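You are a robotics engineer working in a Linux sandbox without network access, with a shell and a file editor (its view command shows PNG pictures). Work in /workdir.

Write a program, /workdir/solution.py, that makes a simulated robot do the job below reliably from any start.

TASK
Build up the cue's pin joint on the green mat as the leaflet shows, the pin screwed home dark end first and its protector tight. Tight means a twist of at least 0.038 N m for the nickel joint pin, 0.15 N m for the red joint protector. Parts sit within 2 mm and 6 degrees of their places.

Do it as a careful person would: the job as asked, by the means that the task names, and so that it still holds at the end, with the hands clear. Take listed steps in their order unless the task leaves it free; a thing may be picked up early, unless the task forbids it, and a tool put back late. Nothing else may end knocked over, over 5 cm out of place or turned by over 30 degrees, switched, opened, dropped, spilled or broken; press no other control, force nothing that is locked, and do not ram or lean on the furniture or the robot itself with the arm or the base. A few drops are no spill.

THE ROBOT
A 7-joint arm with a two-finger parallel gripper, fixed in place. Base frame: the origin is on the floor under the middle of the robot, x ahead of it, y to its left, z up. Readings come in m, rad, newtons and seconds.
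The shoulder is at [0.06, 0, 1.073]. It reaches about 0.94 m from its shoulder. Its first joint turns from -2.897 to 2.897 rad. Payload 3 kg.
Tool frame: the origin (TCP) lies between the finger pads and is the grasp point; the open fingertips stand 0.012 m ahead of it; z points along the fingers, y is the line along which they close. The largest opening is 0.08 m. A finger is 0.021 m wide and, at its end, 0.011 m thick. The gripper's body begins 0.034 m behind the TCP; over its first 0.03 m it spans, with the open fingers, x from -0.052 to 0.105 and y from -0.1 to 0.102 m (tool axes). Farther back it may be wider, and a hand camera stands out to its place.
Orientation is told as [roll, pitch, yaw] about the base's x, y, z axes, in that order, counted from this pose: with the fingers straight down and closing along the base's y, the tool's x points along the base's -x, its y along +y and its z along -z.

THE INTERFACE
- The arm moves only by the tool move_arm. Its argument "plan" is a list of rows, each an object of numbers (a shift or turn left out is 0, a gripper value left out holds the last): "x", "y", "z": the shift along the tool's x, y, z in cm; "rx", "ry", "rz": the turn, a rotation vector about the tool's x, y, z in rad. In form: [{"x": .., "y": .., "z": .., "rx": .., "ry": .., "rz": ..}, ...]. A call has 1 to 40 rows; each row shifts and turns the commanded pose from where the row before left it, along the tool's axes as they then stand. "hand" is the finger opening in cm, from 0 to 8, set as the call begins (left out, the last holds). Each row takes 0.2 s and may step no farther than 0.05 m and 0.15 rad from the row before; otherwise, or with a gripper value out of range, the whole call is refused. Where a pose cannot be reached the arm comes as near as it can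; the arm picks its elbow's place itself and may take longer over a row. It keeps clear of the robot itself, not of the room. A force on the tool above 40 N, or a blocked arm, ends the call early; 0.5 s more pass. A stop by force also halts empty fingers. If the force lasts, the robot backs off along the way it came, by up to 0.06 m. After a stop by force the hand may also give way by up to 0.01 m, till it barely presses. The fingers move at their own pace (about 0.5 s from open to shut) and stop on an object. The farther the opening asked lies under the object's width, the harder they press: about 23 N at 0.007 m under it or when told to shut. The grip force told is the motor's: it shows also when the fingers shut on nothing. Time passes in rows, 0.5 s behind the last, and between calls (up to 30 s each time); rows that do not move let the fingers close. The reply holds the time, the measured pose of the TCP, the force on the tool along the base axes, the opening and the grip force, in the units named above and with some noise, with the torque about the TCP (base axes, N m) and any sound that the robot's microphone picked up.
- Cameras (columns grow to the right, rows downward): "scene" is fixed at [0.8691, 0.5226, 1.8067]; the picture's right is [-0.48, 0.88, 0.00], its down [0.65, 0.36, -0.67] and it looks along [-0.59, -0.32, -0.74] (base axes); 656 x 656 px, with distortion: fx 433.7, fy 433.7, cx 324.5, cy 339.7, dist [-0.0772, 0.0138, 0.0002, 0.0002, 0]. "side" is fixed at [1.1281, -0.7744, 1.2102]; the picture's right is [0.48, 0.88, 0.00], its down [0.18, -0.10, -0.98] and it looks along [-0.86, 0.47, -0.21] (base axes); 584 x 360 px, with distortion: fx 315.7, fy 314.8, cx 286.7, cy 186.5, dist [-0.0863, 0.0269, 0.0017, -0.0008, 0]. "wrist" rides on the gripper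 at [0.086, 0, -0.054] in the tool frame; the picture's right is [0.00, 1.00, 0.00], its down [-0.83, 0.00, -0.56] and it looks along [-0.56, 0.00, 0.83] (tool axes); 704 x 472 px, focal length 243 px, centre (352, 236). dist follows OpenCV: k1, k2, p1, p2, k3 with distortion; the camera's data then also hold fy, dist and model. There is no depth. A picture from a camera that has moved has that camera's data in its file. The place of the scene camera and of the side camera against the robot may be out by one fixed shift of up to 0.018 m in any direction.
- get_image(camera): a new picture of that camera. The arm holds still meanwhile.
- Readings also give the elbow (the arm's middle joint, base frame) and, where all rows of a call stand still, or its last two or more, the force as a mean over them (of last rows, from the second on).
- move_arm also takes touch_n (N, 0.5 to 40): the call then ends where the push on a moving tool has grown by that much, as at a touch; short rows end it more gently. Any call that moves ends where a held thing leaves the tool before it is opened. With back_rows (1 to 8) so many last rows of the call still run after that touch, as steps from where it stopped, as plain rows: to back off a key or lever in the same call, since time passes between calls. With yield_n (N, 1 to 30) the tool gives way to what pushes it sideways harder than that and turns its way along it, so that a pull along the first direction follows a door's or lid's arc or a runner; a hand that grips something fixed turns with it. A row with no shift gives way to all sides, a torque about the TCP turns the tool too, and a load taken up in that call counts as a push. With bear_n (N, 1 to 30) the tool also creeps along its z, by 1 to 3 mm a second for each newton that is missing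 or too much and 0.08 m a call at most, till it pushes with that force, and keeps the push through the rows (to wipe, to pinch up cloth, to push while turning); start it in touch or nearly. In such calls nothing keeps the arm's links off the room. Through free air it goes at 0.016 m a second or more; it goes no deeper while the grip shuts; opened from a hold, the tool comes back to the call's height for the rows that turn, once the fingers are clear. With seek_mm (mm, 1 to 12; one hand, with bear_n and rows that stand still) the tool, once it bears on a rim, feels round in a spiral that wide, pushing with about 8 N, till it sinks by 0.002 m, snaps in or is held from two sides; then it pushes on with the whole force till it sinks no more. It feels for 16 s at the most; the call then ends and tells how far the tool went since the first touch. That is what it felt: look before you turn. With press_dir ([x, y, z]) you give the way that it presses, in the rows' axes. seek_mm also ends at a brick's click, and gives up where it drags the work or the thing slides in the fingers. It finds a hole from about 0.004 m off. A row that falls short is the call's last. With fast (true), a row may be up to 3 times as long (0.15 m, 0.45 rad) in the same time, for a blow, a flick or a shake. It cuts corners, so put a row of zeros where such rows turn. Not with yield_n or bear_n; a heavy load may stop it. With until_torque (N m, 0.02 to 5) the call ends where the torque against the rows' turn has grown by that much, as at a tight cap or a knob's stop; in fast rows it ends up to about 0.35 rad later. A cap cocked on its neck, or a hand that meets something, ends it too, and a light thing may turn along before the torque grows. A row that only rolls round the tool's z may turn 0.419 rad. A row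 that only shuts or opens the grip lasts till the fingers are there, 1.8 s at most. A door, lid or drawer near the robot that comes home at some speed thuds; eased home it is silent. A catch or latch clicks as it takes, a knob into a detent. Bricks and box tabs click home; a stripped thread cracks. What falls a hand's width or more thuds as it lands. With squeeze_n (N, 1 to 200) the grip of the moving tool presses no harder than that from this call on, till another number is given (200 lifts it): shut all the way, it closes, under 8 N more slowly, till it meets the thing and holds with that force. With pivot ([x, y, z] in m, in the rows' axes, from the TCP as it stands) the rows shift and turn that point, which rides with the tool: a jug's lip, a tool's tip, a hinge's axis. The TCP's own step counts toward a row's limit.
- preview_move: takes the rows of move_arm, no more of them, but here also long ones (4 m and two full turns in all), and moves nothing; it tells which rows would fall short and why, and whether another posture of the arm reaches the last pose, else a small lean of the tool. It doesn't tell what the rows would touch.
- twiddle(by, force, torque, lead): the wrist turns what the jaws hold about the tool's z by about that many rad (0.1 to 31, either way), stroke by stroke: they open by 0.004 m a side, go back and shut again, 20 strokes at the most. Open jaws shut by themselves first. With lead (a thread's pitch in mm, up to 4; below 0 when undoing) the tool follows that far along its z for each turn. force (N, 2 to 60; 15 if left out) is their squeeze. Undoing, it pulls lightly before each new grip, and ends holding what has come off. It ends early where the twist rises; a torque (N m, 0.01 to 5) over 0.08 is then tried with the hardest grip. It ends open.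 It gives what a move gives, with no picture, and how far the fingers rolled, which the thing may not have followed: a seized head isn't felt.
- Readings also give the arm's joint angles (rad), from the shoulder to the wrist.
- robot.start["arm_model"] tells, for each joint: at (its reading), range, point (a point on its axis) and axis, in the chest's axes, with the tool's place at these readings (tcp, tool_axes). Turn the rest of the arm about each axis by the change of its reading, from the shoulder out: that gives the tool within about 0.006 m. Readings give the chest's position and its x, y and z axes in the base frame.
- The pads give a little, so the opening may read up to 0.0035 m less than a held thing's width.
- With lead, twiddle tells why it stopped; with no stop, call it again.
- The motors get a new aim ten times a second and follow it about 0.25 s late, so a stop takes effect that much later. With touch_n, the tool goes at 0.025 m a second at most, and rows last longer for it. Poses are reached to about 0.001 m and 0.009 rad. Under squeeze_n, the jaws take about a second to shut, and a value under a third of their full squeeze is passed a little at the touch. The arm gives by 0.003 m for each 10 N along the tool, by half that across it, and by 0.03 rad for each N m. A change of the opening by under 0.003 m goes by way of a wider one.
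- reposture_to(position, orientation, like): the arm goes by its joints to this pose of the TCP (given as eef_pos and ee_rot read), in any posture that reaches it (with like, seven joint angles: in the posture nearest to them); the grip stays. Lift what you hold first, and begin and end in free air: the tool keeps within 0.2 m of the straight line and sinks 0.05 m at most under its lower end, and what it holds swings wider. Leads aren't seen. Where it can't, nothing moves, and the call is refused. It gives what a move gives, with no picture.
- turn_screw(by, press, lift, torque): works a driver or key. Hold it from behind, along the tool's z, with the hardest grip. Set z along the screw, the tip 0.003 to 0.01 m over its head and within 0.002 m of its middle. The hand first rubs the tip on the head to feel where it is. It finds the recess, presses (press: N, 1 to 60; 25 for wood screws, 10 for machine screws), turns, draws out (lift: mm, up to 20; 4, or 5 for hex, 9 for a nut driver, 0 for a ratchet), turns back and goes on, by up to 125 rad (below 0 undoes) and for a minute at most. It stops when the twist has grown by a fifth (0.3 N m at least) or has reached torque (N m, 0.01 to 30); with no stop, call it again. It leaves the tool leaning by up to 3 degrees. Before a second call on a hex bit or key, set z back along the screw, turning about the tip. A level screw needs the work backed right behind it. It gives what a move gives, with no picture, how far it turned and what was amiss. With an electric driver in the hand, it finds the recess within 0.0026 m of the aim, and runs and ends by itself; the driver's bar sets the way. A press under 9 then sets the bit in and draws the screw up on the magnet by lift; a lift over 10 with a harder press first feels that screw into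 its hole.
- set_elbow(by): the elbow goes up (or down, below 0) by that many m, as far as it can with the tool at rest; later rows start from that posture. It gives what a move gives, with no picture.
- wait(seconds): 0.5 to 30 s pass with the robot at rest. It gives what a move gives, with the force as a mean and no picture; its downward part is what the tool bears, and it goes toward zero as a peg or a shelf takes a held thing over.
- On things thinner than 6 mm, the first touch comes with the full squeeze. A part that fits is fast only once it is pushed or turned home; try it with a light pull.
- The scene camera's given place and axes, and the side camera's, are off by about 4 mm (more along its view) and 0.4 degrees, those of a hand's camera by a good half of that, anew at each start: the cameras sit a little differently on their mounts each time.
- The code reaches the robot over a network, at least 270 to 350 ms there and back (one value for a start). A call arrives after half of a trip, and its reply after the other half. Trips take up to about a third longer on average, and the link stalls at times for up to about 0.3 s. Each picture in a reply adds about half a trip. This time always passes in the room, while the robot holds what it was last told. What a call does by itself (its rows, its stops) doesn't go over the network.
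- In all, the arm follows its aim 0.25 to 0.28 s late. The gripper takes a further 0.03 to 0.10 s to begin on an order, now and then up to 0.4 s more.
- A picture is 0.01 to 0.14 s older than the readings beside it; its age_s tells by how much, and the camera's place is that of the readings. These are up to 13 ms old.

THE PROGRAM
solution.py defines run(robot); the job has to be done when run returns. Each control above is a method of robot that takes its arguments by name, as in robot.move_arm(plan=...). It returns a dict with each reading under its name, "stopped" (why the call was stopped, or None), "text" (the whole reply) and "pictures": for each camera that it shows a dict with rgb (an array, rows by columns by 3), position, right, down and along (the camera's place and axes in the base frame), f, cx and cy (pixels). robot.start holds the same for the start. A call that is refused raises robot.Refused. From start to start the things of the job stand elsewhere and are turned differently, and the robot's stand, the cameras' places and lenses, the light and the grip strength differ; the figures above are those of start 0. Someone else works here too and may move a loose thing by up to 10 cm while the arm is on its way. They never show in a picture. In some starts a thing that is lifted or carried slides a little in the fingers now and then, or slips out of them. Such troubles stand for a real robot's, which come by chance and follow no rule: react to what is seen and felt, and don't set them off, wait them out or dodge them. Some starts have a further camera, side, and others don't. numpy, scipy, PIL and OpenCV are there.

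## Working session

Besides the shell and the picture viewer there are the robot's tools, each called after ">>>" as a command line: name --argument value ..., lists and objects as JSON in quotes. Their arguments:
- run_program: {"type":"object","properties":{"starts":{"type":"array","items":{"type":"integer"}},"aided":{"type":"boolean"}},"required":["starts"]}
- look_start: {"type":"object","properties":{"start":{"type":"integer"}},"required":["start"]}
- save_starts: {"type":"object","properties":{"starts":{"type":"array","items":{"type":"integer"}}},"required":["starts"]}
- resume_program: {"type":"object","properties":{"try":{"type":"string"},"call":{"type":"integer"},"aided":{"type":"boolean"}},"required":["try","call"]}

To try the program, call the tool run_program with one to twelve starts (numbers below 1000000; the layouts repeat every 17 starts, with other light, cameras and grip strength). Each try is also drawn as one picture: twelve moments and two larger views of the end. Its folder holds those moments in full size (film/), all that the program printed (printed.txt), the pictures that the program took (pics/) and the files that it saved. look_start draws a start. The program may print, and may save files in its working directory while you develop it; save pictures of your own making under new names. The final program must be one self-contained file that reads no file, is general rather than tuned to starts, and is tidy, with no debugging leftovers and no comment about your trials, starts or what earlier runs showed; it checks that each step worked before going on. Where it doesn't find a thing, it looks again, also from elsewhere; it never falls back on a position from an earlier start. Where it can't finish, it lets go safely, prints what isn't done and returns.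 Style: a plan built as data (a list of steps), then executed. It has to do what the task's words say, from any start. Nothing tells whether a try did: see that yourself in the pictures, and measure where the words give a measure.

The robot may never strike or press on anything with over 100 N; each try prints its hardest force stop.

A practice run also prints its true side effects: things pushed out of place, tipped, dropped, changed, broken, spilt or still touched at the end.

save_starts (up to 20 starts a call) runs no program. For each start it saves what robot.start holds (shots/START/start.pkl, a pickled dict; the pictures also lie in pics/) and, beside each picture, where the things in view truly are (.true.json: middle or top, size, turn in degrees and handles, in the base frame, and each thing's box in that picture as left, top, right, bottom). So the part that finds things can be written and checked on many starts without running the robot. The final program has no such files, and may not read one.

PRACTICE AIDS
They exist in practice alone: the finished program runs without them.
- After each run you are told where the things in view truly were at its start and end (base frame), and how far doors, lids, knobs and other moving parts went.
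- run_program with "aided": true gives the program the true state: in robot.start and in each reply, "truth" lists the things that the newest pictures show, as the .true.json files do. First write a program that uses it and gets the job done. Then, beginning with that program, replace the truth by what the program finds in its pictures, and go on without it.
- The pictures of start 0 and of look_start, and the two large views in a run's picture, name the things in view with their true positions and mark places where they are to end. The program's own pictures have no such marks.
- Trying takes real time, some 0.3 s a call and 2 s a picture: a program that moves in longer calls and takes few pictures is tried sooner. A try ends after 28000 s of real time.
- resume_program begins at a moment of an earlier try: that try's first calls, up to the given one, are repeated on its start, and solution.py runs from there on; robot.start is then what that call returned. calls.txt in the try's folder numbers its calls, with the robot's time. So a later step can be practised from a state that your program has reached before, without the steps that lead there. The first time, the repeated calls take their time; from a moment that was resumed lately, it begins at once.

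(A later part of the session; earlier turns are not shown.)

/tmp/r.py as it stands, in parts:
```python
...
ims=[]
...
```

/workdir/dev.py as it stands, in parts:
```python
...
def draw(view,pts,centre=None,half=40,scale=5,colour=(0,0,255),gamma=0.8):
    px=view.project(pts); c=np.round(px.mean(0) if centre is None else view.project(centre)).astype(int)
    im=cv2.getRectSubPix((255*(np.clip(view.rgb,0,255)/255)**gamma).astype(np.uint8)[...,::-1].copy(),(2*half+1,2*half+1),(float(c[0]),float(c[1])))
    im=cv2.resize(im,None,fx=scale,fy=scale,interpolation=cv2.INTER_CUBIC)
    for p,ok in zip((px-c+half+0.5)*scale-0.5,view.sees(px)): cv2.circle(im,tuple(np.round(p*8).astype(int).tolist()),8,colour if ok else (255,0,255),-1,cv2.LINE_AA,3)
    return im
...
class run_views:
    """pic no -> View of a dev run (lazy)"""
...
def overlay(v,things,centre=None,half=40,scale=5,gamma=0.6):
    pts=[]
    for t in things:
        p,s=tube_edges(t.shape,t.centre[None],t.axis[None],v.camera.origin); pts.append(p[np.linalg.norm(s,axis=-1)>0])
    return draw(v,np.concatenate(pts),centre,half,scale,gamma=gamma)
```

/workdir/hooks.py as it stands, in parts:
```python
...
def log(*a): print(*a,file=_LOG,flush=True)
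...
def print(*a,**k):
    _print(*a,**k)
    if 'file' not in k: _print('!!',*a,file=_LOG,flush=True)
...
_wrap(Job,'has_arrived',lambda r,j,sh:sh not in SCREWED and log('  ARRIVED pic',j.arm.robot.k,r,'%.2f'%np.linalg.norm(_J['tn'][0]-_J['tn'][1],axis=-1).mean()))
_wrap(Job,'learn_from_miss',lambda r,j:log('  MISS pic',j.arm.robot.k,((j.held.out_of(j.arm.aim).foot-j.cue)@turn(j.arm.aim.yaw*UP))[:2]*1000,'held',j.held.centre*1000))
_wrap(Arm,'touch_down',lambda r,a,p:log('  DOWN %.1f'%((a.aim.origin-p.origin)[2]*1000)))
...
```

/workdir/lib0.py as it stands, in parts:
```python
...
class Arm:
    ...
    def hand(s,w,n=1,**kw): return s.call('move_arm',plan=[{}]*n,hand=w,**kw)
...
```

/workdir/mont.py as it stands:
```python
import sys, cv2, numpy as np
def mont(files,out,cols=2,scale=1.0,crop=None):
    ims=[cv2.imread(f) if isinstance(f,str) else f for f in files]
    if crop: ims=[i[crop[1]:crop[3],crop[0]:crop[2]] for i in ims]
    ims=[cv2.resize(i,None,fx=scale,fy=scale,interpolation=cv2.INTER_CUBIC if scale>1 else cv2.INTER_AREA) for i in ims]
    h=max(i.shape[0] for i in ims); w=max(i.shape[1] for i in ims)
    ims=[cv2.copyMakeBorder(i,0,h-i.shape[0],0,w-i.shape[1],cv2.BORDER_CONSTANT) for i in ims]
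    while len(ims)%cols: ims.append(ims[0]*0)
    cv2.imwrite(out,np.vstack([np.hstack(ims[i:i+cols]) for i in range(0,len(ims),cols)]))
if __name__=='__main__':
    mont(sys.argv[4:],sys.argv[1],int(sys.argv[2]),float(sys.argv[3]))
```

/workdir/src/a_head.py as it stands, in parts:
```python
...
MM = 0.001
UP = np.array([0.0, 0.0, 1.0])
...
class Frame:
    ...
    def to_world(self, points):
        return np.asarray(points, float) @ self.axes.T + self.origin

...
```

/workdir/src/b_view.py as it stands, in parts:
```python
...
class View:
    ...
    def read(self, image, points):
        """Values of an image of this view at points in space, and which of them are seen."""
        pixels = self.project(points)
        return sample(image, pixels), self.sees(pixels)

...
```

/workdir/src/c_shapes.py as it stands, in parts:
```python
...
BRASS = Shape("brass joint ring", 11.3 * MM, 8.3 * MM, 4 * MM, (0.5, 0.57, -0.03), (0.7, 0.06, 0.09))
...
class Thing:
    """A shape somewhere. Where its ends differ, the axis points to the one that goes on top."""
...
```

>>> run_program --starts '[0,1,3,4,8,14]' --aided true

```text
start 0: the program ran to its end; ended at 979 s after 367 calls; force stops 1, the hardest at 40 N; side effects: joint protector on the floor; picture: runs/024_start0/film.png
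truly, at the start (base frame, m): black joint ring middle [0.177, 0.398, 0.742], turned -114.0 degrees; purple stitch ring middle [0.395, 0.512, 0.743], turned 178.0 degrees; brass joint ring middle [0.119, 0.538, 0.742], turned 170.0 degrees; cream joint collar middle [0.259, 0.496, 0.753], turned 34.0 degrees; nickel joint pin middle [0.371, 0.453, 0.788], turned 0.0 degrees; red joint protector middle [0.391, 0.389, 0.751], turned -180.0 degrees
truly, at the end (base frame, m): black joint ring middle [0.29, 0.603, 0.794], turned -113.0 degrees; purple stitch ring middle [0.29, 0.603, 0.799], turned 178.0 degrees; brass joint ring middle [0.29, 0.603, 0.804], turned 126.0 degrees; cream joint collar middle [0.29, 0.603, 0.814], turned 44.0 degrees; nickel joint pin middle [0.29, 0.603, 0.822], turned 15.0 degrees; red joint protector middle [0.165, 0.601, 0.011], turned -37.0 degrees; screw-in bumper middle [0.61, 0.583, 0.875], turned 0.0 degrees; cream butt cap middle [0.61, 0.583, 0.872], turned 0.0 degrees; cracked sleeve middle [0.61, 0.583, 0.818], turned 0.0 degrees; joint parts board middle [0.29, 0.453, 0.755], turned 0.0 degrees; sleeve middle [0.715, 0.458, 0.772], turned 0.0 degrees; pin joint leaflet middle [0.247, 0.857, 0.873], turned 7.0 degrees; scrap tray middle [0.75, 0.613, 0.754], turned 0.0 degrees; handle leaflet middle [0.705, 0.867, 0.873], turned 0.0 degrees; green tip tin middle [0.04, 0.573, 0.748], turned -6.0 degrees; blue chalk box middle [0.04, 0.478, 0.751], turned 8.0 degrees
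truly, parts that move: white mailer right inner wall turns from 90 (shut) to 0 (open) degrees: 0 at the start, 0 to 0 on the way, 0 at the end; white mailer right wall top turns from 90 (shut) to 0 (open) degrees: 0 at the start, 0 to 0 on the way, 0 at the end; white mailer right outer wall turns from 90 (shut) to 0 (open) degrees: -0 at the start, -0 to -0 on the way, -0 at the end; white mailer right front ear turns from 90 (shut) to 0 (open) degrees: -0 at the start, -0 to -0 on the way, -0 at the end; white mailer right back ear turns from 90 (shut) to 0 (open) degrees: 0 at the start, 0 to 0 on the way, 0 at the end; white mailer right lid wing turns from 90 (shut) to 0 (open) degrees: 0 at the start, 0 to 0 on the way, 0 at the end; white mailer front wall turns from 90 (shut) to 0 (open) degrees: 0 at the start, 0 to 0 on the way, 0 at the end
put on the protector: the red joint protector is not to be seen
put on the protector: a move was stopped (stopped in row 17: the held thing left the tool; the commanded pose is now the measured one)
put on the protector: the red joint protector is not to be seen
put on the protector: the red joint protector is not to be seen
put on the protector: the red joint protector is not to be seen
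Not done: put on the protector; screw the protector home; tighten the protector; take the hand away

start 1: the program ran to its end; ended at 1201 s after 435 calls; force stops 0; side effects: none; picture: runs/024_start1/film.png
truly, at the start (base frame, m): black joint ring middle [0.566, 0.457, 0.742], turned 154.0 degrees; purple stitch ring middle [0.283, 0.503, 0.743], turned 176.0 degrees; brass joint ring middle [0.509, 0.461, 0.747], turned -161.0 degrees; cream joint collar middle [0.542, 0.393, 0.758], turned 104.0 degrees; nickel joint pin middle [0.502, 0.42, 0.788], turned -6.0 degrees; red joint protector middle [0.218, 0.466, 0.764], turned 60.0 degrees
truly, at the end (base frame, m): black joint ring middle [0.39, 0.603, 0.794], turned 161.0 degrees; purple stitch ring middle [0.39, 0.603, 0.799], turned -176.0 degrees; brass joint ring middle [0.39, 0.603, 0.804], turned -166.0 degrees; cream joint collar middle [0.39, 0.603, 0.814], turned -128.0 degrees; red joint protector middle [0.39, 0.603, 0.847], turned 65.0 degrees; joint parts board middle [0.42, 0.428, 0.755], turned -6.0 degrees; screw-in bumper middle [0.71, 0.583, 0.875], turned 0.0 degrees; cream butt cap middle [0.71, 0.583, 0.872], turned 0.0 degrees; blue chalk box middle [0.14, 0.478, 0.751], turned 8.0 degrees; green tip tin middle [0.14, 0.573, 0.748], turned -6.0 degrees; cracked sleeve middle [0.71, 0.583, 0.818], turned 0.0 degrees; pin joint leaflet middle [0.34, 0.818, 0.873], turned -5.0 degrees; white mailer right inner wall middle [0.038, 0.5, 0.741], turned to 0.0 degrees (shut 90.0, open 0.0)
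truly, parts that move: white mailer right inner wall turns from 90 (shut) to 0 (open) degrees: 0 at the start, 0 to 0 on the way, 0 at the end; white mailer right wall top turns from 90 (shut) to 0 (open) degrees: 0 at the start, 0 to 0 on the way, 0 at the end; white mailer right outer wall turns from 90 (shut) to 0 (open) degrees: -0 at the start, -0 to -0 on the way, -0 at the end; white mailer right front ear turns from 90 (shut) to 0 (open) degrees: -0 at the start, -0 to -0 on the way, -0 at the end; white mailer right back ear turns from 90 (shut) to 0 (open) degrees: 0 at the start, 0 to 0 on the way, 0 at the end; white mailer right lid wing turns from 90 (shut) to 0 (open) degrees: 0 at the start, 0 to 0 on the way, 0 at the end; white mailer back wall turns from 90 (shut) to 0 (open) degrees: -0 at the start, -0 to -0 on the way, -0 at the end; white mailer front wall turns from 90 (shut) to 0 (open) degrees: 0 at the start, 0 to 0 on the way, 0 at the end
put on the brass joint ring: the brass joint ring does not go on
put on the protector: a move was stopped (stopped in row 11: the held thing left the tool; the commanded pose is now the measured one)
The pin joint is built.

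start 3: the program ran to its end; ended at 837 s after 270 calls; force stops 1, the hardest at 40 N; side effects: none; picture: runs/024_start3/film.png
truly, at the start (base frame, m): black joint ring middle [0.173, 0.513, 0.747], turned -60.0 degrees; purple stitch ring middle [0.379, 0.429, 0.743], turned 115.0 degrees; brass joint ring middle [0.289, 0.49, 0.742], turned -162.0 degrees; cream joint collar middle [0.305, 0.505, 0.75], turned 169.0 degrees; nickel joint pin middle [0.415, 0.549, 0.788], turned -1.0 degrees; red joint protector middle [0.488, 0.573, 0.774], turned 178.0 degrees; blue chalk box middle [0.09, 0.528, 0.751], turned 8.0 degrees; white mailer right inner wall middle [-0.012, 0.55, 0.741], turned to 0.0 degrees (shut 90.0, open 0.0); white mailer right wall top middle [-0.045, 0.55, 0.741], turned to 0.0 degrees (shut 90.0, open 0.0); white mailer right front ear middle [-0.088, 0.467, 0.741], turned to -0.0 degrees (shut 90.0, open 0.0); white mailer right outer wall middle [-0.078, 0.55, 0.741], turned to -0.0 degrees (shut 90.0, open 0.0); green tip tin middle [0.09, 0.623, 0.748], turned -6.0 degrees; white mailer right back ear middle [-0.088, 0.633, 0.741], turned to 0.0 degrees (shut 90.0, open 0.0); white mailer front wall middle [-0.195, 0.466, 0.741], turned to 0.0 degrees (shut 90.0, open 0.0); white mailer middle [-0.195, 0.55, 0.741], turned 0.0 degrees; white mailer right lid wing middle [-0.094, 0.719, 0.741], turned to 0.0 degrees (shut 90.0, open 0.0)
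truly, at the end (base frame, m): black joint ring middle [0.34, 0.653, 0.794], turned 116.0 degrees; purple stitch ring middle [0.34, 0.653, 0.799], turned 136.0 degrees; brass joint ring middle [0.34, 0.653, 0.804], turned -127.0 degrees; cream joint collar middle [0.34, 0.653, 0.814], turned 155.0 degrees; red joint protector middle [0.34, 0.653, 0.847], turned -162.0 degrees; joint parts board middle [0.334, 0.551, 0.755], turned -1.0 degrees; screw-in bumper middle [0.66, 0.633, 0.875], turned 0.0 degrees; cream butt cap middle [0.66, 0.633, 0.872], turned 0.0 degrees; blue chalk box middle [0.09, 0.528, 0.751], turned 8.0 degrees; green tip tin middle [0.09, 0.623, 0.748], turned -6.0 degrees; cracked sleeve middle [0.66, 0.633, 0.818], turned 0.0 degrees; pin joint leaflet middle [0.277, 0.894, 0.873], turned -18.0 degrees; white mailer right inner wall middle [-0.012, 0.55, 0.741], turned to 0.0 degrees (shut 90.0, open 0.0)
truly, parts that move: white mailer right inner wall turns from 90 (shut) to 0 (open) degrees: 0 at the start, 0 to 0 on the way, 0 at the end; white mailer right wall top turns from 90 (shut) to 0 (open) degrees: 0 at the start, 0 to 0 on the way, 0 at the end; white mailer right front ear turns from 90 (shut) to 0 (open) degrees: -0 at the start, -0 to -0 on the way, -0 at the end; white mailer right outer wall turns from 90 (shut) to 0 (open) degrees: -0 at the start, -0 to -0 on the way, -0 at the end; white mailer right back ear turns from 90 (shut) to 0 (open) degrees: 0 at the start, 0 to 0 on the way, 0 at the end; white mailer front wall turns from 90 (shut) to 0 (open) degrees: 0 at the start, 0 to 0 on the way, 0 at the end; white mailer right lid wing turns from 90 (shut) to 0 (open) degrees: 0 at the start, 0 to 0 on the way, 0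 at the end; white mailer back wall turns from 90 (shut) to 0 (open) degrees: -0 at the start, -0 to -0 on the way, -0 at the end
The pin joint is built.

start 4: the program ran to its end; ended at 742 s after 290 calls; force stops 0; side effects: none; picture: runs/024_start4/film.png
truly, at the start (base frame, m): cream joint collar middle [0.288, 0.564, 0.751], turned 2.0 degrees; nickel joint pin middle [0.329, 0.508, 0.788], turned -1.0 degrees; red joint protector middle [0.341, 0.393, 0.764], turned 137.0 degrees; screw-in bumper middle [0.51, 0.583, 0.875], turned 0.0 degrees; cream butt cap middle [0.51, 0.583, 0.872], turned 0.0 degrees; red trim ring middle [0.51, 0.583, 0.858], turned 0.0 degrees; black stitch ring middle [0.51, 0.583, 0.853], turned 0.0 degrees; cracked sleeve middle [0.51, 0.583, 0.818], turned 0.0 degrees; joint parts board middle [0.248, 0.51, 0.755], turned -1.0 degrees; sleeve middle [0.615, 0.458, 0.772], turned 0.0 degrees; scrap tray middle [0.65, 0.613, 0.754], turned 0.0 degrees
truly, at the end (base frame, m): purple stitch ring middle [0.19, 0.603, 0.799], turned 133.0 degrees; brass joint ring middle [0.19, 0.603, 0.804], turned -135.0 degrees; cream joint collar middle [0.288, 0.564, 0.751], turned 2.0 degrees; nickel joint pin middle [0.329, 0.506, 0.788], turned 1.0 degrees; red joint protector middle [0.341, 0.393, 0.764], turned 137.0 degrees; joint parts board middle [0.248, 0.505, 0.755], turned 1.0 degrees; cream butt cap middle [0.51, 0.583, 0.872], turned 0.0 degrees; red trim ring middle [0.51, 0.583, 0.858], turned 0.0 degrees; black stitch ring middle [0.51, 0.583, 0.853], turned 0.0 degrees; cracked sleeve middle [0.51, 0.583, 0.818], turned 0.0 degrees; pin joint leaflet middle [0.12, 0.811, 0.873],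 turned 4.0 degrees; sleeve middle [0.615, 0.458, 0.772], turned 0.0 degrees; green tip tin middle [-0.06, 0.573, 0.748], turned -6.0 degrees; blue chalk box middle [-0.06, 0.478, 0.751], turned 8.0 degrees; scrap tray middle [0.65, 0.613, 0.754], turned 0.0 degrees; handle leaflet middle [0.605, 0.867, 0.873], turned 0.0 degrees
truly, parts that move: white mailer right inner wall turns from 90 (shut) to 0 (open) degrees: 0 at the start, 0 to 0 on the way, 0 at the end; white mailer right wall top turns from 90 (shut) to 0 (open) degrees: 0 at the start, 0 to 0 on the way, 0 at the end; white mailer right outer wall turns from 90 (shut) to 0 (open) degrees: -0 at the start, -0 to -0 on the way, -0 at the end; white mailer right front ear turns from 90 (shut) to 0 (open) degrees: -0 at the start, -0 to -0 on the way, -0 at the end; white mailer right back ear turns from 90 (shut) to 0 (open) degrees: 0 at the start, 0 to 0 on the way, 0 at the end; white mailer right lid wing turns from 90 (shut) to 0 (open) degrees: 0 at the start, 0 to 0 on the way, 0 at the end; white mailer front wall turns from 90 (shut) to 0 (open) degrees: 0 at the start, 0 to 0 on the way, 0 at the end; white mailer back wall turns from 90 (shut) to 0 (open) degrees: -0 at the start, -0 to -0 on the way, -0 at the end
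put on the brass joint ring: the brass joint ring is not to be seen
put on the cream collar: the hand has no room there
put on the cream collar: the hand met something on its way down
put on the cream collar: the hand met something on its way down
put on the cream collar: the hand met something on its way down
put on the cream collar: the hand met something on its way down
Not done: put on the cream collar; put in the pin, dark end first; screw the pin home; tighten the pin; put on the protector; screw the protector home; tighten the protector; take the hand away

start 8: the program ran to its end; ended at 914 s after 295 calls; force stops 0; side effects: none; picture: runs/024_start8/film.png
truly, at the start (base frame, m): black joint ring middle [0.514, 0.475, 0.742], turned 139.0 degrees; purple stitch ring middle [0.284, 0.486, 0.743], turned -111.0 degrees; brass joint ring middle [0.509, 0.499, 0.742], turned -72.0 degrees; cream joint collar middle [0.433, 0.492, 0.748], turned 87.0 degrees; nickel joint pin middle [0.422, 0.566, 0.788], turned -2.0 degrees; red joint protector middle [0.456, 0.725, 0.764], turned 143.0 degrees; joint parts board middle [0.341, 0.57, 0.755], turned -2.0 degrees
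truly, at the end (base frame, m): black joint ring middle [0.34, 0.703, 0.794], turned 139.0 degrees; purple stitch ring middle [0.34, 0.703, 0.799], turned -103.0 degrees; brass joint ring middle [0.34, 0.703, 0.804], turned -72.0 degrees; cream joint collar middle [0.34, 0.703, 0.814], turned 109.0 degrees; red joint protector middle [0.34, 0.703, 0.847], turned 116.0 degrees; joint parts board middle [0.342, 0.57, 0.755], turned -2.0 degrees; screw-in bumper middle [0.66, 0.683, 0.875], turned 0.0 degrees; cream butt cap middle [0.66, 0.683, 0.872], turned 0.0 degrees; blue chalk box middle [0.09, 0.578, 0.751], turned 8.0 degrees; cracked sleeve middle [0.66, 0.683, 0.818], turned 0.0 degrees; green tip tin middle [0.09, 0.673, 0.748], turned -6.0 degrees; pin joint leaflet middle [0.277, 0.952, 0.873], turned 5.0 degrees; white mailer right inner wall middle [-0.012, 0.6, 0.741], turned to 0.0 degrees (shut 90.0, open 0.0)
truly, parts that move: white mailer right inner wall turns from 90 (shut) to 0 (open) degrees: 0 at the start, 0 to 0 on the way, 0 at the end; white mailer right wall top turns from 90 (shut) to 0 (open) degrees: 0 at the start, 0 to 0 on the way, 0 at the end; white mailer right outer wall turns from 90 (shut) to 0 (open) degrees: -0 at the start, -0 to -0 on the way, -0 at the end; white mailer right front ear turns from 90 (shut) to 0 (open) degrees: -0 at the start, -0 to -0 on the way, -0 at the end; white mailer right back ear turns from 90 (shut) to 0 (open) degrees: 0 at the start, 0 to 0 on the way, 0 at the end; white mailer right lid wing turns from 90 (shut) to 0 (open) degrees: 0 at the start, 0 to 0 on the way, 0 at the end
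put on the black joint ring: the hand has no room there
put on the black joint ring: the hand has no room there
The pin joint is built.

start 14: the program ran to its end; ended at 472 s after 178 calls; force stops 1, the hardest at 40 N; side effects: none; picture: runs/024_start14/film.png
truly, at the start (base frame, m): black joint ring middle [0.038, 0.437, 0.742], turned -81.0 degrees; purple stitch ring middle [0.32, 0.419, 0.743], turned 85.0 degrees; brass joint ring middle [0.241, 0.467, 0.749], turned -141.0 degrees; cream joint collar middle [0.022, 0.417, 0.748], turned -68.0 degrees; nickel joint pin middle [0.271, 0.503, 0.788], turned 0.0 degrees; red joint protector middle [0.359, 0.581, 0.764], turned 168.0 degrees; joint parts board middle [0.19, 0.503, 0.755], turned 0.0 degrees; blue chalk box middle [-0.06, 0.528, 0.751], turned 8.0 degrees
truly, at the end (base frame, m): black joint ring middle [0.19, 0.653, 0.794], turned -44.0 degrees; purple stitch ring middle [0.19, 0.653, 0.799], turned 101.0 degrees; brass joint ring middle [0.241, 0.467, 0.749], turned -141.0 degrees; cream joint collar middle [0.022, 0.417, 0.748], turned -68.0 degrees; nickel joint pin middle [0.271, 0.503, 0.788], turned 0.0 degrees; red joint protector middle [0.359, 0.581, 0.764], turned 168.0 degrees; joint parts board middle [0.19, 0.503, 0.755], turned 0.0 degrees; screw-in bumper middle [0.51, 0.633, 0.875], turned 0.0 degrees; cream butt cap middle [0.51, 0.633, 0.872], turned 0.0 degrees; cracked sleeve middle [0.51, 0.633, 0.818], turned 0.0 degrees; blue chalk box middle [-0.06, 0.528, 0.751], turned 8.0 degrees; sleeve middle [0.615, 0.508, 0.772], turned 0.0 degrees; green tip tin middle [-0.06, 0.623, 0.748], turned -6.0 degrees; pin joint leaflet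 middle [0.135, 0.904, 0.873], turned 5.0 degrees; scrap tray middle [0.65, 0.663, 0.754], turned 0.0 degrees
truly, parts that move: white mailer right inner wall turns from 90 (shut) to 0 (open) degrees: 0 at the start, 0 to 0 on the way, 0 at the end; white mailer right wall top turns from 90 (shut) to 0 (open) degrees: 0 at the start, 0 to 0 on the way, 0 at the end; white mailer right outer wall turns from 90 (shut) to 0 (open) degrees: -0 at the start, -0 to -0 on the way, -0 at the end; white mailer right front ear turns from 90 (shut) to 0 (open) degrees: -0 at the start, -0 to -0 on the way, -0 at the end; white mailer right back ear turns from 90 (shut) to 0 (open) degrees: 0 at the start, 0 to 0 on the way, 0 at the end; white mailer right lid wing turns from 90 (shut) to 0 (open) degrees: 0 at the start, 0 to 0 on the way, 0 at the end; white mailer front wall turns from 90 (shut) to 0 (open) degrees: 0 at the start, 0 to 0 on the way, 0 at the end; white mailer back wall turns from 90 (shut) to 0 (open) degrees: -0 at the start, -0 to -0 on the way, -0 at the end
put on the brass joint ring: the hand did not get to its goal
put on the brass joint ring: the hand did not get to its goal
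put on the brass joint ring: the hand has no room there
put on the brass joint ring: the hand did not get to its goal
put on the brass joint ring: the hand has no room there
Not done: put on the brass joint ring; put on the cream collar; put in the pin, dark end first; screw the pin home; tighten the pin; put on the protector; screw the protector home; tighten the protector; take the hand away
```

```bash
cd /workdir && python summ.py 024
```

```text
024_start0:
  black sc0.80 e0.4 dn0.0 h(0.1 1.7) m(0.4 -0.0) s2:0.3 AT0.92
  purpl sc0.75 e0.3 dn0.9 h(0.8 1.2) s2:0.3 AT0.64
  brass sc0.81 e0.3 <<#99 topped in row 5: the force on the tool passed its limit a>> dn-0.9 h(-1.4 0.9) m(-1.2 0.1) m(-0.8 0.3) m(0.8 -0.2) s2:1.2 AT0.35
  cream sc0.74 tilt31/31 e0.8 lean-22 dn-0.3 h(-0.1 -0.3) m(4.8 -0.3) m(-0.1 -0.3) m(-0.2 -0.2) m(-0.4 -0.2) s2:0.7 AT0.82
  pin sc0.55 e1.1 h(0.1 1.2) m(-0.5 -0.7) s2:0.4 C0.51/9.5 scr C0.53/-2.6 tig C0.53/-0.4
  prote sc0.18 tilt90/90 e29.4 sc0.19 tilt90/90 e32.8 !!the red joint protector is not to be seen
  prote sc0.74 tilt90/90 e0.3 darknan lean-27 dn-0.3 <<#281 heard: thud, thud | stopped in row 17: the held thing lef>> !!a move was stopped (stopped in row 17: the held thing left the tool; t <<#282 eard: thud>>
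  prote C0.15/3.1 sc0.36 tilt90/90 e840.9 sc0.38 tilt90/90 e839.7 !!the red joint protector is not to be seen
  prote C0.17/1.7 sc0.31 tilt90/90 e840.9 sc0.35 tilt90/90 e840.6 !!the red joint protector is not to be seen
  prote C0.17/0.8 sc0.33 tilt90/90 e840.8 sc0.34 tilt90/90 e840.9 !!the red joint protector is not to be seen !!put on the protector; screw the protector home; tighten the protector; real 913 cpu 70
024_start1:
  black sc0.62 e0.6 room0.0 dn-1.3 h(-1.6 0.7) m(-1.5 -0.2) s2:0.4 AT0.96
  purpl sc0.71 e1.0 dn-0.8 h(0.0 -0.9) m(-2.4 -0.0) s2:1.7 AT0.50
  brass sc0.60 tilt31/28 e2.6 lean-26 dn0.1 h(0.9 -1.1) m(-2.2 1.0) m(-0.5 0.8) m(1.4 0.1) m(-3.0 0.3) m(2.6 0.4) h(2.1 -1.7) m(-4.6 0.7) m(0.3 -0.3) m(1.3 -0.2) m(-1.0 1.3) m(1.7 -0.6) h(2.6 -0.1) m(-2.2 0.3) m(-3.5 0.4) m(2.7 0.5) m(-8.1 0.3) m(8.5 0.7) !!the brass joint ring does not go on
  brass AF0.18 sc0.58 tilt29/30 e0.9 lean-24 dn-0.6 h(0.7 -1.1) s2:-0.4 AT0.34
  cream sc0.70 e1.0 lean-9 dn0.2 h(-0.8 -0.3) m(-1.2 0.6) s2:0.6 AT0.61
  pin sc0.51 e1.3 h(-0.1 2.4) m(-2.5 0.2) m(-0.0 0.2) m(-0.8 0.2) s2:1.5 C0.45/9.1 scr C0.46/-0.5 tig C0.46/0.6
  prote sc0.69 e0.9 !!a move was stopped (stopped in row 11: the held thing left the tool; t
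  prote C0.18/3.1 sc0.70 e1.0 h(-1.3 -1.0) s2:-0.5 C0.69/7.3 scr C0.72/-2.4 tig C0.69/-2.0 DONE real 1197 cpu 76
024_start3:
  black sc0.63 tilt27/27 e1.0 lean-21 dn0.7 h(-3.6 1.7) m(-0.8 -0.1) s2:2.4 s2:2.3 s4:2.3 s8:2.3 AT0.88
  purpl sc0.71 e1.1 dn0.2 h(-1.7 0.9) s2:0.3 AT0.52
  brass sc0.80 e1.8 room3.0 <<#103 topped in row 4: the force on the tool passed its limit a>> dn1.0 h(0.6 -0.3) m(-0.9 0.5) m(-0.5 0.4) m(2.5 0.4) s2:3.4 s2:1.7 AT0.28
  cream sc0.72 tilt2/0 e0.5 dn2.4 h(-1.2 1.1) s2:0.2 AT0.78
  pin sc0.50 e2.1 h(-2.5 3.6) s2:0.8 C0.42/8.7 scr C0.44/-0.8 tig C0.45/-0.9
  prote sc0.71 e1.0 h(-2.7 2.9) s2:-1.7 C0.70/8.5 scr C0.73/-2.6 tig C0.73/-2.4 DONE real 799 cpu 41
024_start4:
  black sc0.71 e1.6 dn2.1 h(-1.8 0.4) s2:2.2 s2:2.2 s4:2.2 s8:2.1 AT0.76
  purpl sc0.58 tilt42/40 e0.5 lean-36 dn-0.6 h(-1.5 1.5) s2:1.3 AT0.54
  brass sc0.39 e185.5 sc0.08 tilt67/0 e103.4 sc0.46 e3.2 sc0.26 e229.3 !!the brass joint ring is not to be seen
  brass sc0.38 e185.4 sc0.50 e2.2 room0.8 dn1.9 h(0.8 -0.7) m(0.8 -0.6) m(-0.8 -0.1) m(-2.1 0.5) m(2.1 0.5) m(-2.4 -0.0) h(2.8 -1.9) m(3.9 -0.5) m(-1.8 0.0) m(1.4 0.5) s2:0.9 AT0.26
  cream sc0.67 tilt90/90 e1.2 !!the hand has no room there
  cream sc0.70 tilt90/90 e0.4 lean-35 room-0.1 !!the hand met something on its way down
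  cream sc0.66 tilt90/90 e1.9 lean-36 room-0.0 !!the hand met something on its way down
  cream sc0.65 tilt90/90 e1.6 lean-36 room-0.5 !!the hand met something on its way down
  cream sc0.63 tilt90/90 e1.4 lean-36 room-0.4 !!the hand met something on its way down !!put on the cream collar; put in the pin, dark end first; screw the pin real 706 cpu 95
024_start8:
  black sc0.70 tilt3/0 e1.5 !!the hand has no room there
  black sc0.72 tilt1/0 e2.3 !!the hand has no room there
  black sc0.73 e0.9 dn-1.0 h(-1.6 1.1) s2:-0.7 AT0.92
  purpl sc0.78 e0.6 dn0.4 h(-0.7 -0.4) m(1.6 1.7) s2:-1.1 AT0.61
  brass sc0.77 e0.6 dn0.6 h(1.3 0.5) s2:0.3 AT0.35
  cream sc0.86 e0.4 dn-0.1 h(-0.1 -0.8) m(-0.4 -0.1) m(-0.8 0.2) m(1.2 0.5) s2:0.3 AT0.71
  pin sc0.56 e0.8 h(1.6 -0.9) m(3.0 0.1) s2:0.4 C0.48/8.1 scr C0.51/-0.3 tig C0.49/-0.6
  prote sc0.77 e1.0 lean20 h(-1.6 0.2) s2:-0.4 C0.75/7.1 scr C0.76/-2.3 tig C0.75/-2.2 DONE real 869 cpu 74
024_start14:
  black sc0.82 e0.7 dn0.5 h(-1.0 1.3) s2:-1.0 AT0.93
  purpl sc0.74 e0.9 <<#65 topped in row 5: the force on the tool passed its limit a>> dn-0.2 h(-1.3 -0.1) m(-1.2 -0.5) s2:0.9 AT0.71
  brass sc0.65 tilt45/45 e1.2 lean-45 !!the hand did not get to its goal
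  brass sc0.66 tilt43/45 e1.1 lean-43 !!the hand did not get to its goal
  brass sc0.57 tilt25/45 e0.8 !!the hand has no room there
  brass sc0.66 tilt44/45 e1.3 lean-44 !!the hand did not get to its goal
  brass sc0.63 tilt47/45 e0.9 !!the hand has no room there !!put on the brass joint ring; put on the cream collar; put in the pin,  real 469 cpu 86
```

```bash
cd /workdir && c() { cut -c5-190; }; grep -B2 -A3 '#99 ' runs/024_start0/log.txt|c; echo; grep -B1 -A2 '#103 ' runs/024_start3/log.txt|c; echo;  grep -B1 -A2 '#65 ' runs/024_start14/log.txt|c; echo; grep -B10 -A2 '#281 ' runs/024_start0/log.txt|c; echo; grep -B4 'did not get to' runs/024_start14/log.txt | head -12|c; echo; grep -B4 'met something' runs/024_start4/log.txt | head -12|c; echo; grep -B3 'left the tool' runs/024_start1/log.txt | head -4|c
```

```text
E pic 26 brass [118.4 538.  742. ] tilt 0 sc 0.66 err [-0.6  0.  -0. ] ttilt 0 moved [-0.8  0.2 -0. ]
#98 mv8 touch_n=3 t230 p 120.1 538.3 755.0 r -0.00 0.00 2.36 F 0.2 -0.2 0.7 M 0.00 w 36.8 g 0 
#99 mv6 touch_n=1.5 t232 p 120.1 538.4 751.6 r 0.00 0.00 2.35 F 0.0 -0.6 0.1 M 0.01 w 36.8 g 0 stopped in row 5: the force on the tool passed its limit at 40 N (the readings are from aft
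#100 mv4 bear_n=1.5 t234 p 120.2 538.4 751.5 r 0.00 0.00 2.35 F 0.1 -0.5 1.8 M 0.04 w 36.7 g 1 
#101 mv6 t236 p 120.2 538.5 751.5 r -0.00 0.00 2.35 F 0.1 0.0 -0.2 M -0.01 w 36.7 g 0 
WN -0.9

#102 mv8 touch_n=3 t262 p 287.9 487.3 755.1 r 0.00 -0.00 0.92 F -0.3 -0.6 0.4 M -0.01 w 37.2 g 0 
#103 mv6 touch_n=1.5 t263 p 287.3 488.1 751.0 r 0.00 -0.00 0.92 F -0.4 -0.3 -0.7 M 0.00 w 37.2 g 0 stopped in row 4: the force on the tool passed its limit at 40 N (the readings are from
#104 mv4 bear_n=1.5 t265 p 287.3 488.2 750.8 r 0.00 -0.00 0.92 F -0.1 -0.4 1.3 M 0.00 w 37.2 g 0 
#105 mv6 t267 p 287.3 487.3 752.5 r 0.00 -0.00 0.92 F -0.3 0.1 -0.2 M 0.00 w 37.2 g 0 

#64 mv8 touch_n=3 t162 p 320.1 419.7 756.2 r 0.00 -0.00 1.31 F 0.8 -1.6 0.1 M 0.01 w 36.8 g 0 
#65 mv6 touch_n=1.5 t164 p 320.3 417.1 752.3 r 0.00 -0.00 1.31 F -1.0 0.1 -0.2 M 0.01 w 36.8 g 0 stopped in row 5: the force on the tool passed its limit at 40 N (the readings are from a
#66 mv4 bear_n=1.5 t165 p 320.3 417.1 752.2 r 0.00 -0.00 1.31 F 0.0 -0.5 2.1 M -0.01 w 36.8 g 0 
#67 mv6 t167 p 320.3 417.0 752.3 r 0.00 -0.00 1.31 F 0.1 -0.2 0.0 M 0.01 w 37.0 g 0 

E pic 67 red [419.4 375.6 750.9] tilt 90 sc 0.75 err [ 0.4  0.6 -0.1] ttilt 90 moved [ 0.3  0.3 -0. ]
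#274 mv8 touch_n=3 t728 p 417.4 378.1 761.7 r 0.00 0.47 2.47 F 0.1 -0.2 0.3 M 0.01 w 35.4 g 0 
#275 mv6 touch_n=1.5 t730 p 417.3 376.9 755.5 r 0.00 0.47 2.47 F 0.3 -0.2 0.3 M -0.02 w 35.4 g 0 stopped in row 5: TOUCH
#276 mv4 bear_n=1.5 t732 p 417.4 377.1 755.5 r 0.00 0.47 2.47 F -0.1 -0.3 1.8 M -0.04 w 35.4 g 0 
#277 mv6 t734 p 417.4 377.1 755.5 r 0.00 0.47 2.47 F -0.1 -0.3 0.1 M 0.00 w 35.4 g 0 
WN -0.3
#278 mv3 hand=0 t735 p 417.4 377.1 755.6 r 0.00 0.47 2.47 F 0.2 -0.1 0.3 M 0.01 w 21.2 g 23 
#279 mv15 t739 p 418.5 378.2 914.3 r 0.00 0.47 2.47 F 0.6 -0.1 -0.6 M 0.04 w 21.2 g 24 
LD [0.3 0.  5.7] pitch 63.0
SE [290.3 598.5 860.1] yaw 0.37 lean 63 w 32 low 0 cost 0.0 room 5.0
#281 mv28 t744 p 348.1 451.0 963.4 r -0.00 -0.40 1.97 F -0.1 -0.1 0.7 M 0.02 w 0.0 g 18 heard: thud, thud | stopped in row 17: the held thing left the tool
ut on the protector: a move was stopped (stopped in row 17: the held thing left the tool; the commanded pose is now the measured one)
 let go real 722 cpu 47

SE [240.8 460.6 756.9] yaw 3.54 lean -45 w 37 low 1 cost 4.8 room 5.0
#95 mv3 hand=3.66 t225 p 263.2 481.9 877.7 r 0.00 0.00 -2.59 F -0.0 0.3 -0.1 M 0.01 w 37.2 g 0 
#96 mv21 t230 p 240.8 460.3 937.5 r 0.00 0.78 -1.55 F -0.1 -0.0 -0.2 M 0.00 w 37.2 g 0 
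#97 mv39 touch_n=3 t236 p 243.5 459.4 857.2 r -0.01 0.77 -1.55 F -0.9 0.5 0.0 M 0.01 w 37.2 g 0 out of reach, approached as far as the arm can: row 22 (row 22: joint 6, 7 at its end (1 i
ut on the brass joint ring: the hand did not get to its goal

SE [241.1 459.6 756.4] yaw 3.50 lean -43 w 37 low 1 cost 2.4 room 5.0
#117 mv3 hand=3.66 t290 p 262.2 480.8 878.5 r 0.00 -0.00 -2.58 F 0.1 0.0 -0.0 M -0.02 w 37.0 g 0 
#118 mv21 t295 p 241.4 460.5 936.8 r 0.00 0.75 -1.59 F -0.2 0.3 -0.2 M -0.02 w 37.0 g 0 
#119 mv39 touch_n=3 t300 p 241.3 460.3 855.4 r 0.00 0.74 -1.58 F 0.2 -0.8 0.4 M -0.02 w 37.0 g 0 out of reach, approached as far as the arm can: row 22 (row 22: joint 6, 7 at its end (1 
ut on the brass joint ring: the hand did not get to its goal


SE [287.4 567.1 758.6] yaw 0.44 lean -35 w 30 low 1 cost 5.2 room -0.1
#220 mv3 hand=2.98 t519 p 309.5 574.9 874.9 r 0.00 0.00 -2.59 F 0.1 -0.1 0.2 M 0.00 w 29.1 g 0 
#221 mv31 t526 p 288.2 569.2 926.1 r 0.19 0.61 1.74 F -0.3 0.5 0.8 M 0.03 w 29.1 g 0 
#222 mv36 touch_n=3 t534 p 287.8 565.8 797.7 r 0.19 0.61 1.74 F 0.6 -0.6 1.0 M -0.01 w 29.1 g 0 stopped in row 35: TOUCH
ut on the cream collar: the hand met something on its way down

SE [285.8 573.4 754.8] yaw 0.46 lean -36 w 37 low 1 cost 4.2 room -0.0
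#243 mv3 hand=3.68 t590 p 307.9 573.3 874.1 r 0.00 0.00 -2.60 F 0.2 -0.1 0.1 M -0.01 w 37.0 g 0 
#244 mv29 t596 p 285.1 573.4 925.4 r 0.00 0.62 1.65 F -0.6 -1.2 0.4 M -0.02 w 37.0 g 0 
#245 mv37 touch_n=3 t603 p 286.3 574.5 811.6 r 0.00 0.62 1.66 F -0.8 0.8 -0.2 M 0.03 w 37.0 g 0 stopped in row 31: TOUCH
ut on the cream collar: the hand met something on its way down


E pic 81 red [218.3 468.5 764.2] tilt 0 sc 0.64 err [0.3 2.5 0.2] ttilt 0 moved [-0.6  2.3 -0. ]
#365 mv9 touch_n=3 t933 p 218.4 467.2 765.7 r 0.00 -0.00 1.57 F 0.4 0.7 0.3 M -0.01 w 36.1 g 0 
#366 mv3 hand=0 t935 p 218.4 467.2 765.7 r 0.00 -0.00 1.57 F 0.0 -0.0 0.0 M 0.02 w 21.3 g 35 
#367 mv14 t938 p 219.3 464.9 874.3 r 0.00 -0.00 1.57 F -0.5 -0.4 1.2 M 0.00 w 0.0 g 26 stopped in row 11: the held thing left the tool
```

```bash
cd /workdir; awk '/STEP put on the brass/{f=1} /STEP put on the cream/{f=0} f' runs/024_start1/log.txt | grep -e TRUE -e HELD -e MISS -e SINK| cut -c1-70 | paste -sd'|' | sed 's/  */ /g; s/SINK 2 over rest/S/g; s/MISS pic//g; s/centre [^|]*//g' | fold -w 220; grep -n 'CLOSE.*brass' runs/024_start4/log.txt | cut -c1-130; awk '/STEP put on the brass/{f=1} /STEP put on the cream/{f=0} f' runs/024_start4/log.txt | grep -e TRUE -e HELD | cut -c1-50; grep -h POSE runs/024_start3/log.txt | head -1; tail -c 600 runs/024_start14/calls.txt
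```

```text
 HELD [-1.4 -0. 9.7] pitch 5.7| HELD [0.7 0. 9.4] pitch 5.7| TRUE in hand [-0.2 0. 10.5] tilt 8 | S 19.4|  31 [-2.2 1. ] held [ 0.9 -0. 9.2]| S 19.6|  32 [-0.5 0.8] held [ 1.2 -0. 9.1]| S 20.8|  33 [1.4 0.1] held [-0.1 0
. 10.1]| S 19.2|  34 [-3. 0.3] held [ 1.9 -0. 8.5]| S 22.4|  35 [2.6 0.4] held [0.2 0. 9.8]| HELD [ 1.3 -0. 9.7] pitch 5.7| TRUE in hand [-0.8 1. 11.4] tilt 11 | S 17.1|  37 [-4.6 0.7] held [ 3.6 -0. 8. ]| S 20.5|  38 [ 
0.3 -0.3] held [ 0.7 0. 10.2]| S 21.2|  39 [ 1.3 -0.2] held [ 1.1 -0. 9.9]| S 20.2|  40 [-1. 1.3] held [ 2.4 -0. 8.9]| S 21.0|  41 [ 1.7 -0.6] held [ 0.5 0. 10.4]| HELD [ 1.2 -0. 10.3] pitch 5.7| TRUE in hand [-1.4 -1.4 
10.4] tilt 13 | S 18.6|  43 [-2.2 0.3] held [ 2.7 -0. 9.1]| S 19.4|  44 [-3.5 0.4] held [ 3. -0. 8.9]| S 19.4|  45 [2.7 0.5] held [1.9 0. 9.8]| S 16.0|  46 [-8.1 0.3] held [ 6.4 -0. 6.2]| S 20.6|  47 [8.5 0.7] held [2.8 
0. 9. ]| HELD [-1.8 0. 11. ] pitch 5.7| HELD [-1.3 -0. 11. ] pitch 5.7| TRUE in hand [-2. -0.3 12.1] tilt 2 | S -0.4
99:  CLOSE pic 25 brass [340.  393.4 740.5] tilt 0 sc 0.39 err [ 143.  -117.6  -11.5] ttilt 0 rating 0.39
103:  CLOSE pic 28 brass [ 96.9 536.9 753.4] tilt 67 sc 0.34 err [-100.1   25.9    1.4] ttilt 0 rating 0.08
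106:  CLOSE pic 30 brass [196.  513.6 750.5] tilt 0 sc 0.46 err [-1.   2.6 -1.5] ttilt 0 rating 0.46
109:  CLOSE pic 32 brass [380.3 648.3 740.5] tilt 0 sc 0.26 err [183.3 137.3 -11.5] ttilt 0 rating 0.26
127:  CLOSE pic 39 brass [339.8 393.3 740.5] tilt 0 sc 0.38 err [ 142.8 -117.7  -11.5] ttilt 0 rating 0.38
130:  CLOSE pic 41 brass [197.2 512.6 750.5] tilt 0 sc 0.50 err [ 0.2  1.6 -1.5] ttilt 0 rating 0.50
  HELD [-2.  -0.  10.4] pitch -0.0
  HELD [-2.   0.  10.4] pitch 0.0
  TRUE in hand [-2.8 -0.3 11.1] tilt 0 centre [0.1
  HELD [ 1. -0.  8.] pitch 0.0
  TRUE in hand [-1.8 -0.5  9.9] tilt 2 centre [0.1
  POSE [173.  506.4 754.5] yaw 3.38 lean -21 w 36 low 1 cost 5.1 room 5.0
 393.0 s get_image
152 398.4 s move_arm
153 398.8 s get_image
154 404.2 s move_arm
155 404.6 s get_image
156 405.4 s preview_move
157 407.0 s move_arm
158 412.0 s move_arm
159 417.2 s move_arm
160 419.7 s move_arm
161 421.3 s move_arm
162 426.3 s move_arm
163 426.6 s get_image
164 431.9 s move_arm
165 432.2 s get_image
166 434.7 s move_arm
167 434.9 s get_image
168 437.4 s move_arm
169 437.7 s get_image
170 443.2 s move_arm
171 443.5 s get_image
172 458.2 s move_arm
173 458.5 s get_image
174 463.9 s move_arm
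175 464.3 s get_image
176 469.7 s move_arm
177 470.0 s get_image
178 471.8 s move_arm
```

```bash
cd /workdir && cat > /tmp/v2.py <<'E'
exec(open('/workdir/dev.py').read())
import re
V=run_views('runs/024_start1'); T=open('runs/024_start1/log.txt').read(); ims=[]
ks=[int(k) for k in re.findall(r'ONE pic (\d+) brass',T)]; print(ks)
for k in (ks[1],ks[1]+1,ks[1]+3,ks[1]+5,ks[5]): v=V[k]; ims.append(draw(v,v.hand.to_world([[0,0,.3]]),v.hand.to_world([0,0,.012]),half=48,scale=4))
V=run_views('runs/024_start4'); T=open('runs/024_start4/log.txt').read(); im2=[]
L=re.findall(r'CLOSE pic (\d+) brass \[(.*?)\].*err \[(.*?)\]',T)
for k,c,e in (L[2],L[5]):
    c=np.array(c.split(),float)*MM; e=np.array(e.split(),float)*MM
    for kk in (int(k)-1,int(k)): im2.append(overlay(V[kk],[Thing(BRASS,c,UP)],c-e,half=27,scale=7))
im2.append(draw(V[int(k)+1],np.zeros((1,3)),c-e,half=27,scale=7))
cv2.imwrite('v/m.png',np.vstack([np.hstack([i[:385,:385] for i in ims]),np.hstack(im2)]))
E
python /tmp/v2.py
```

```text
[29, 30, 30, 36, 36, 42, 42, 57, 58, 58]
```

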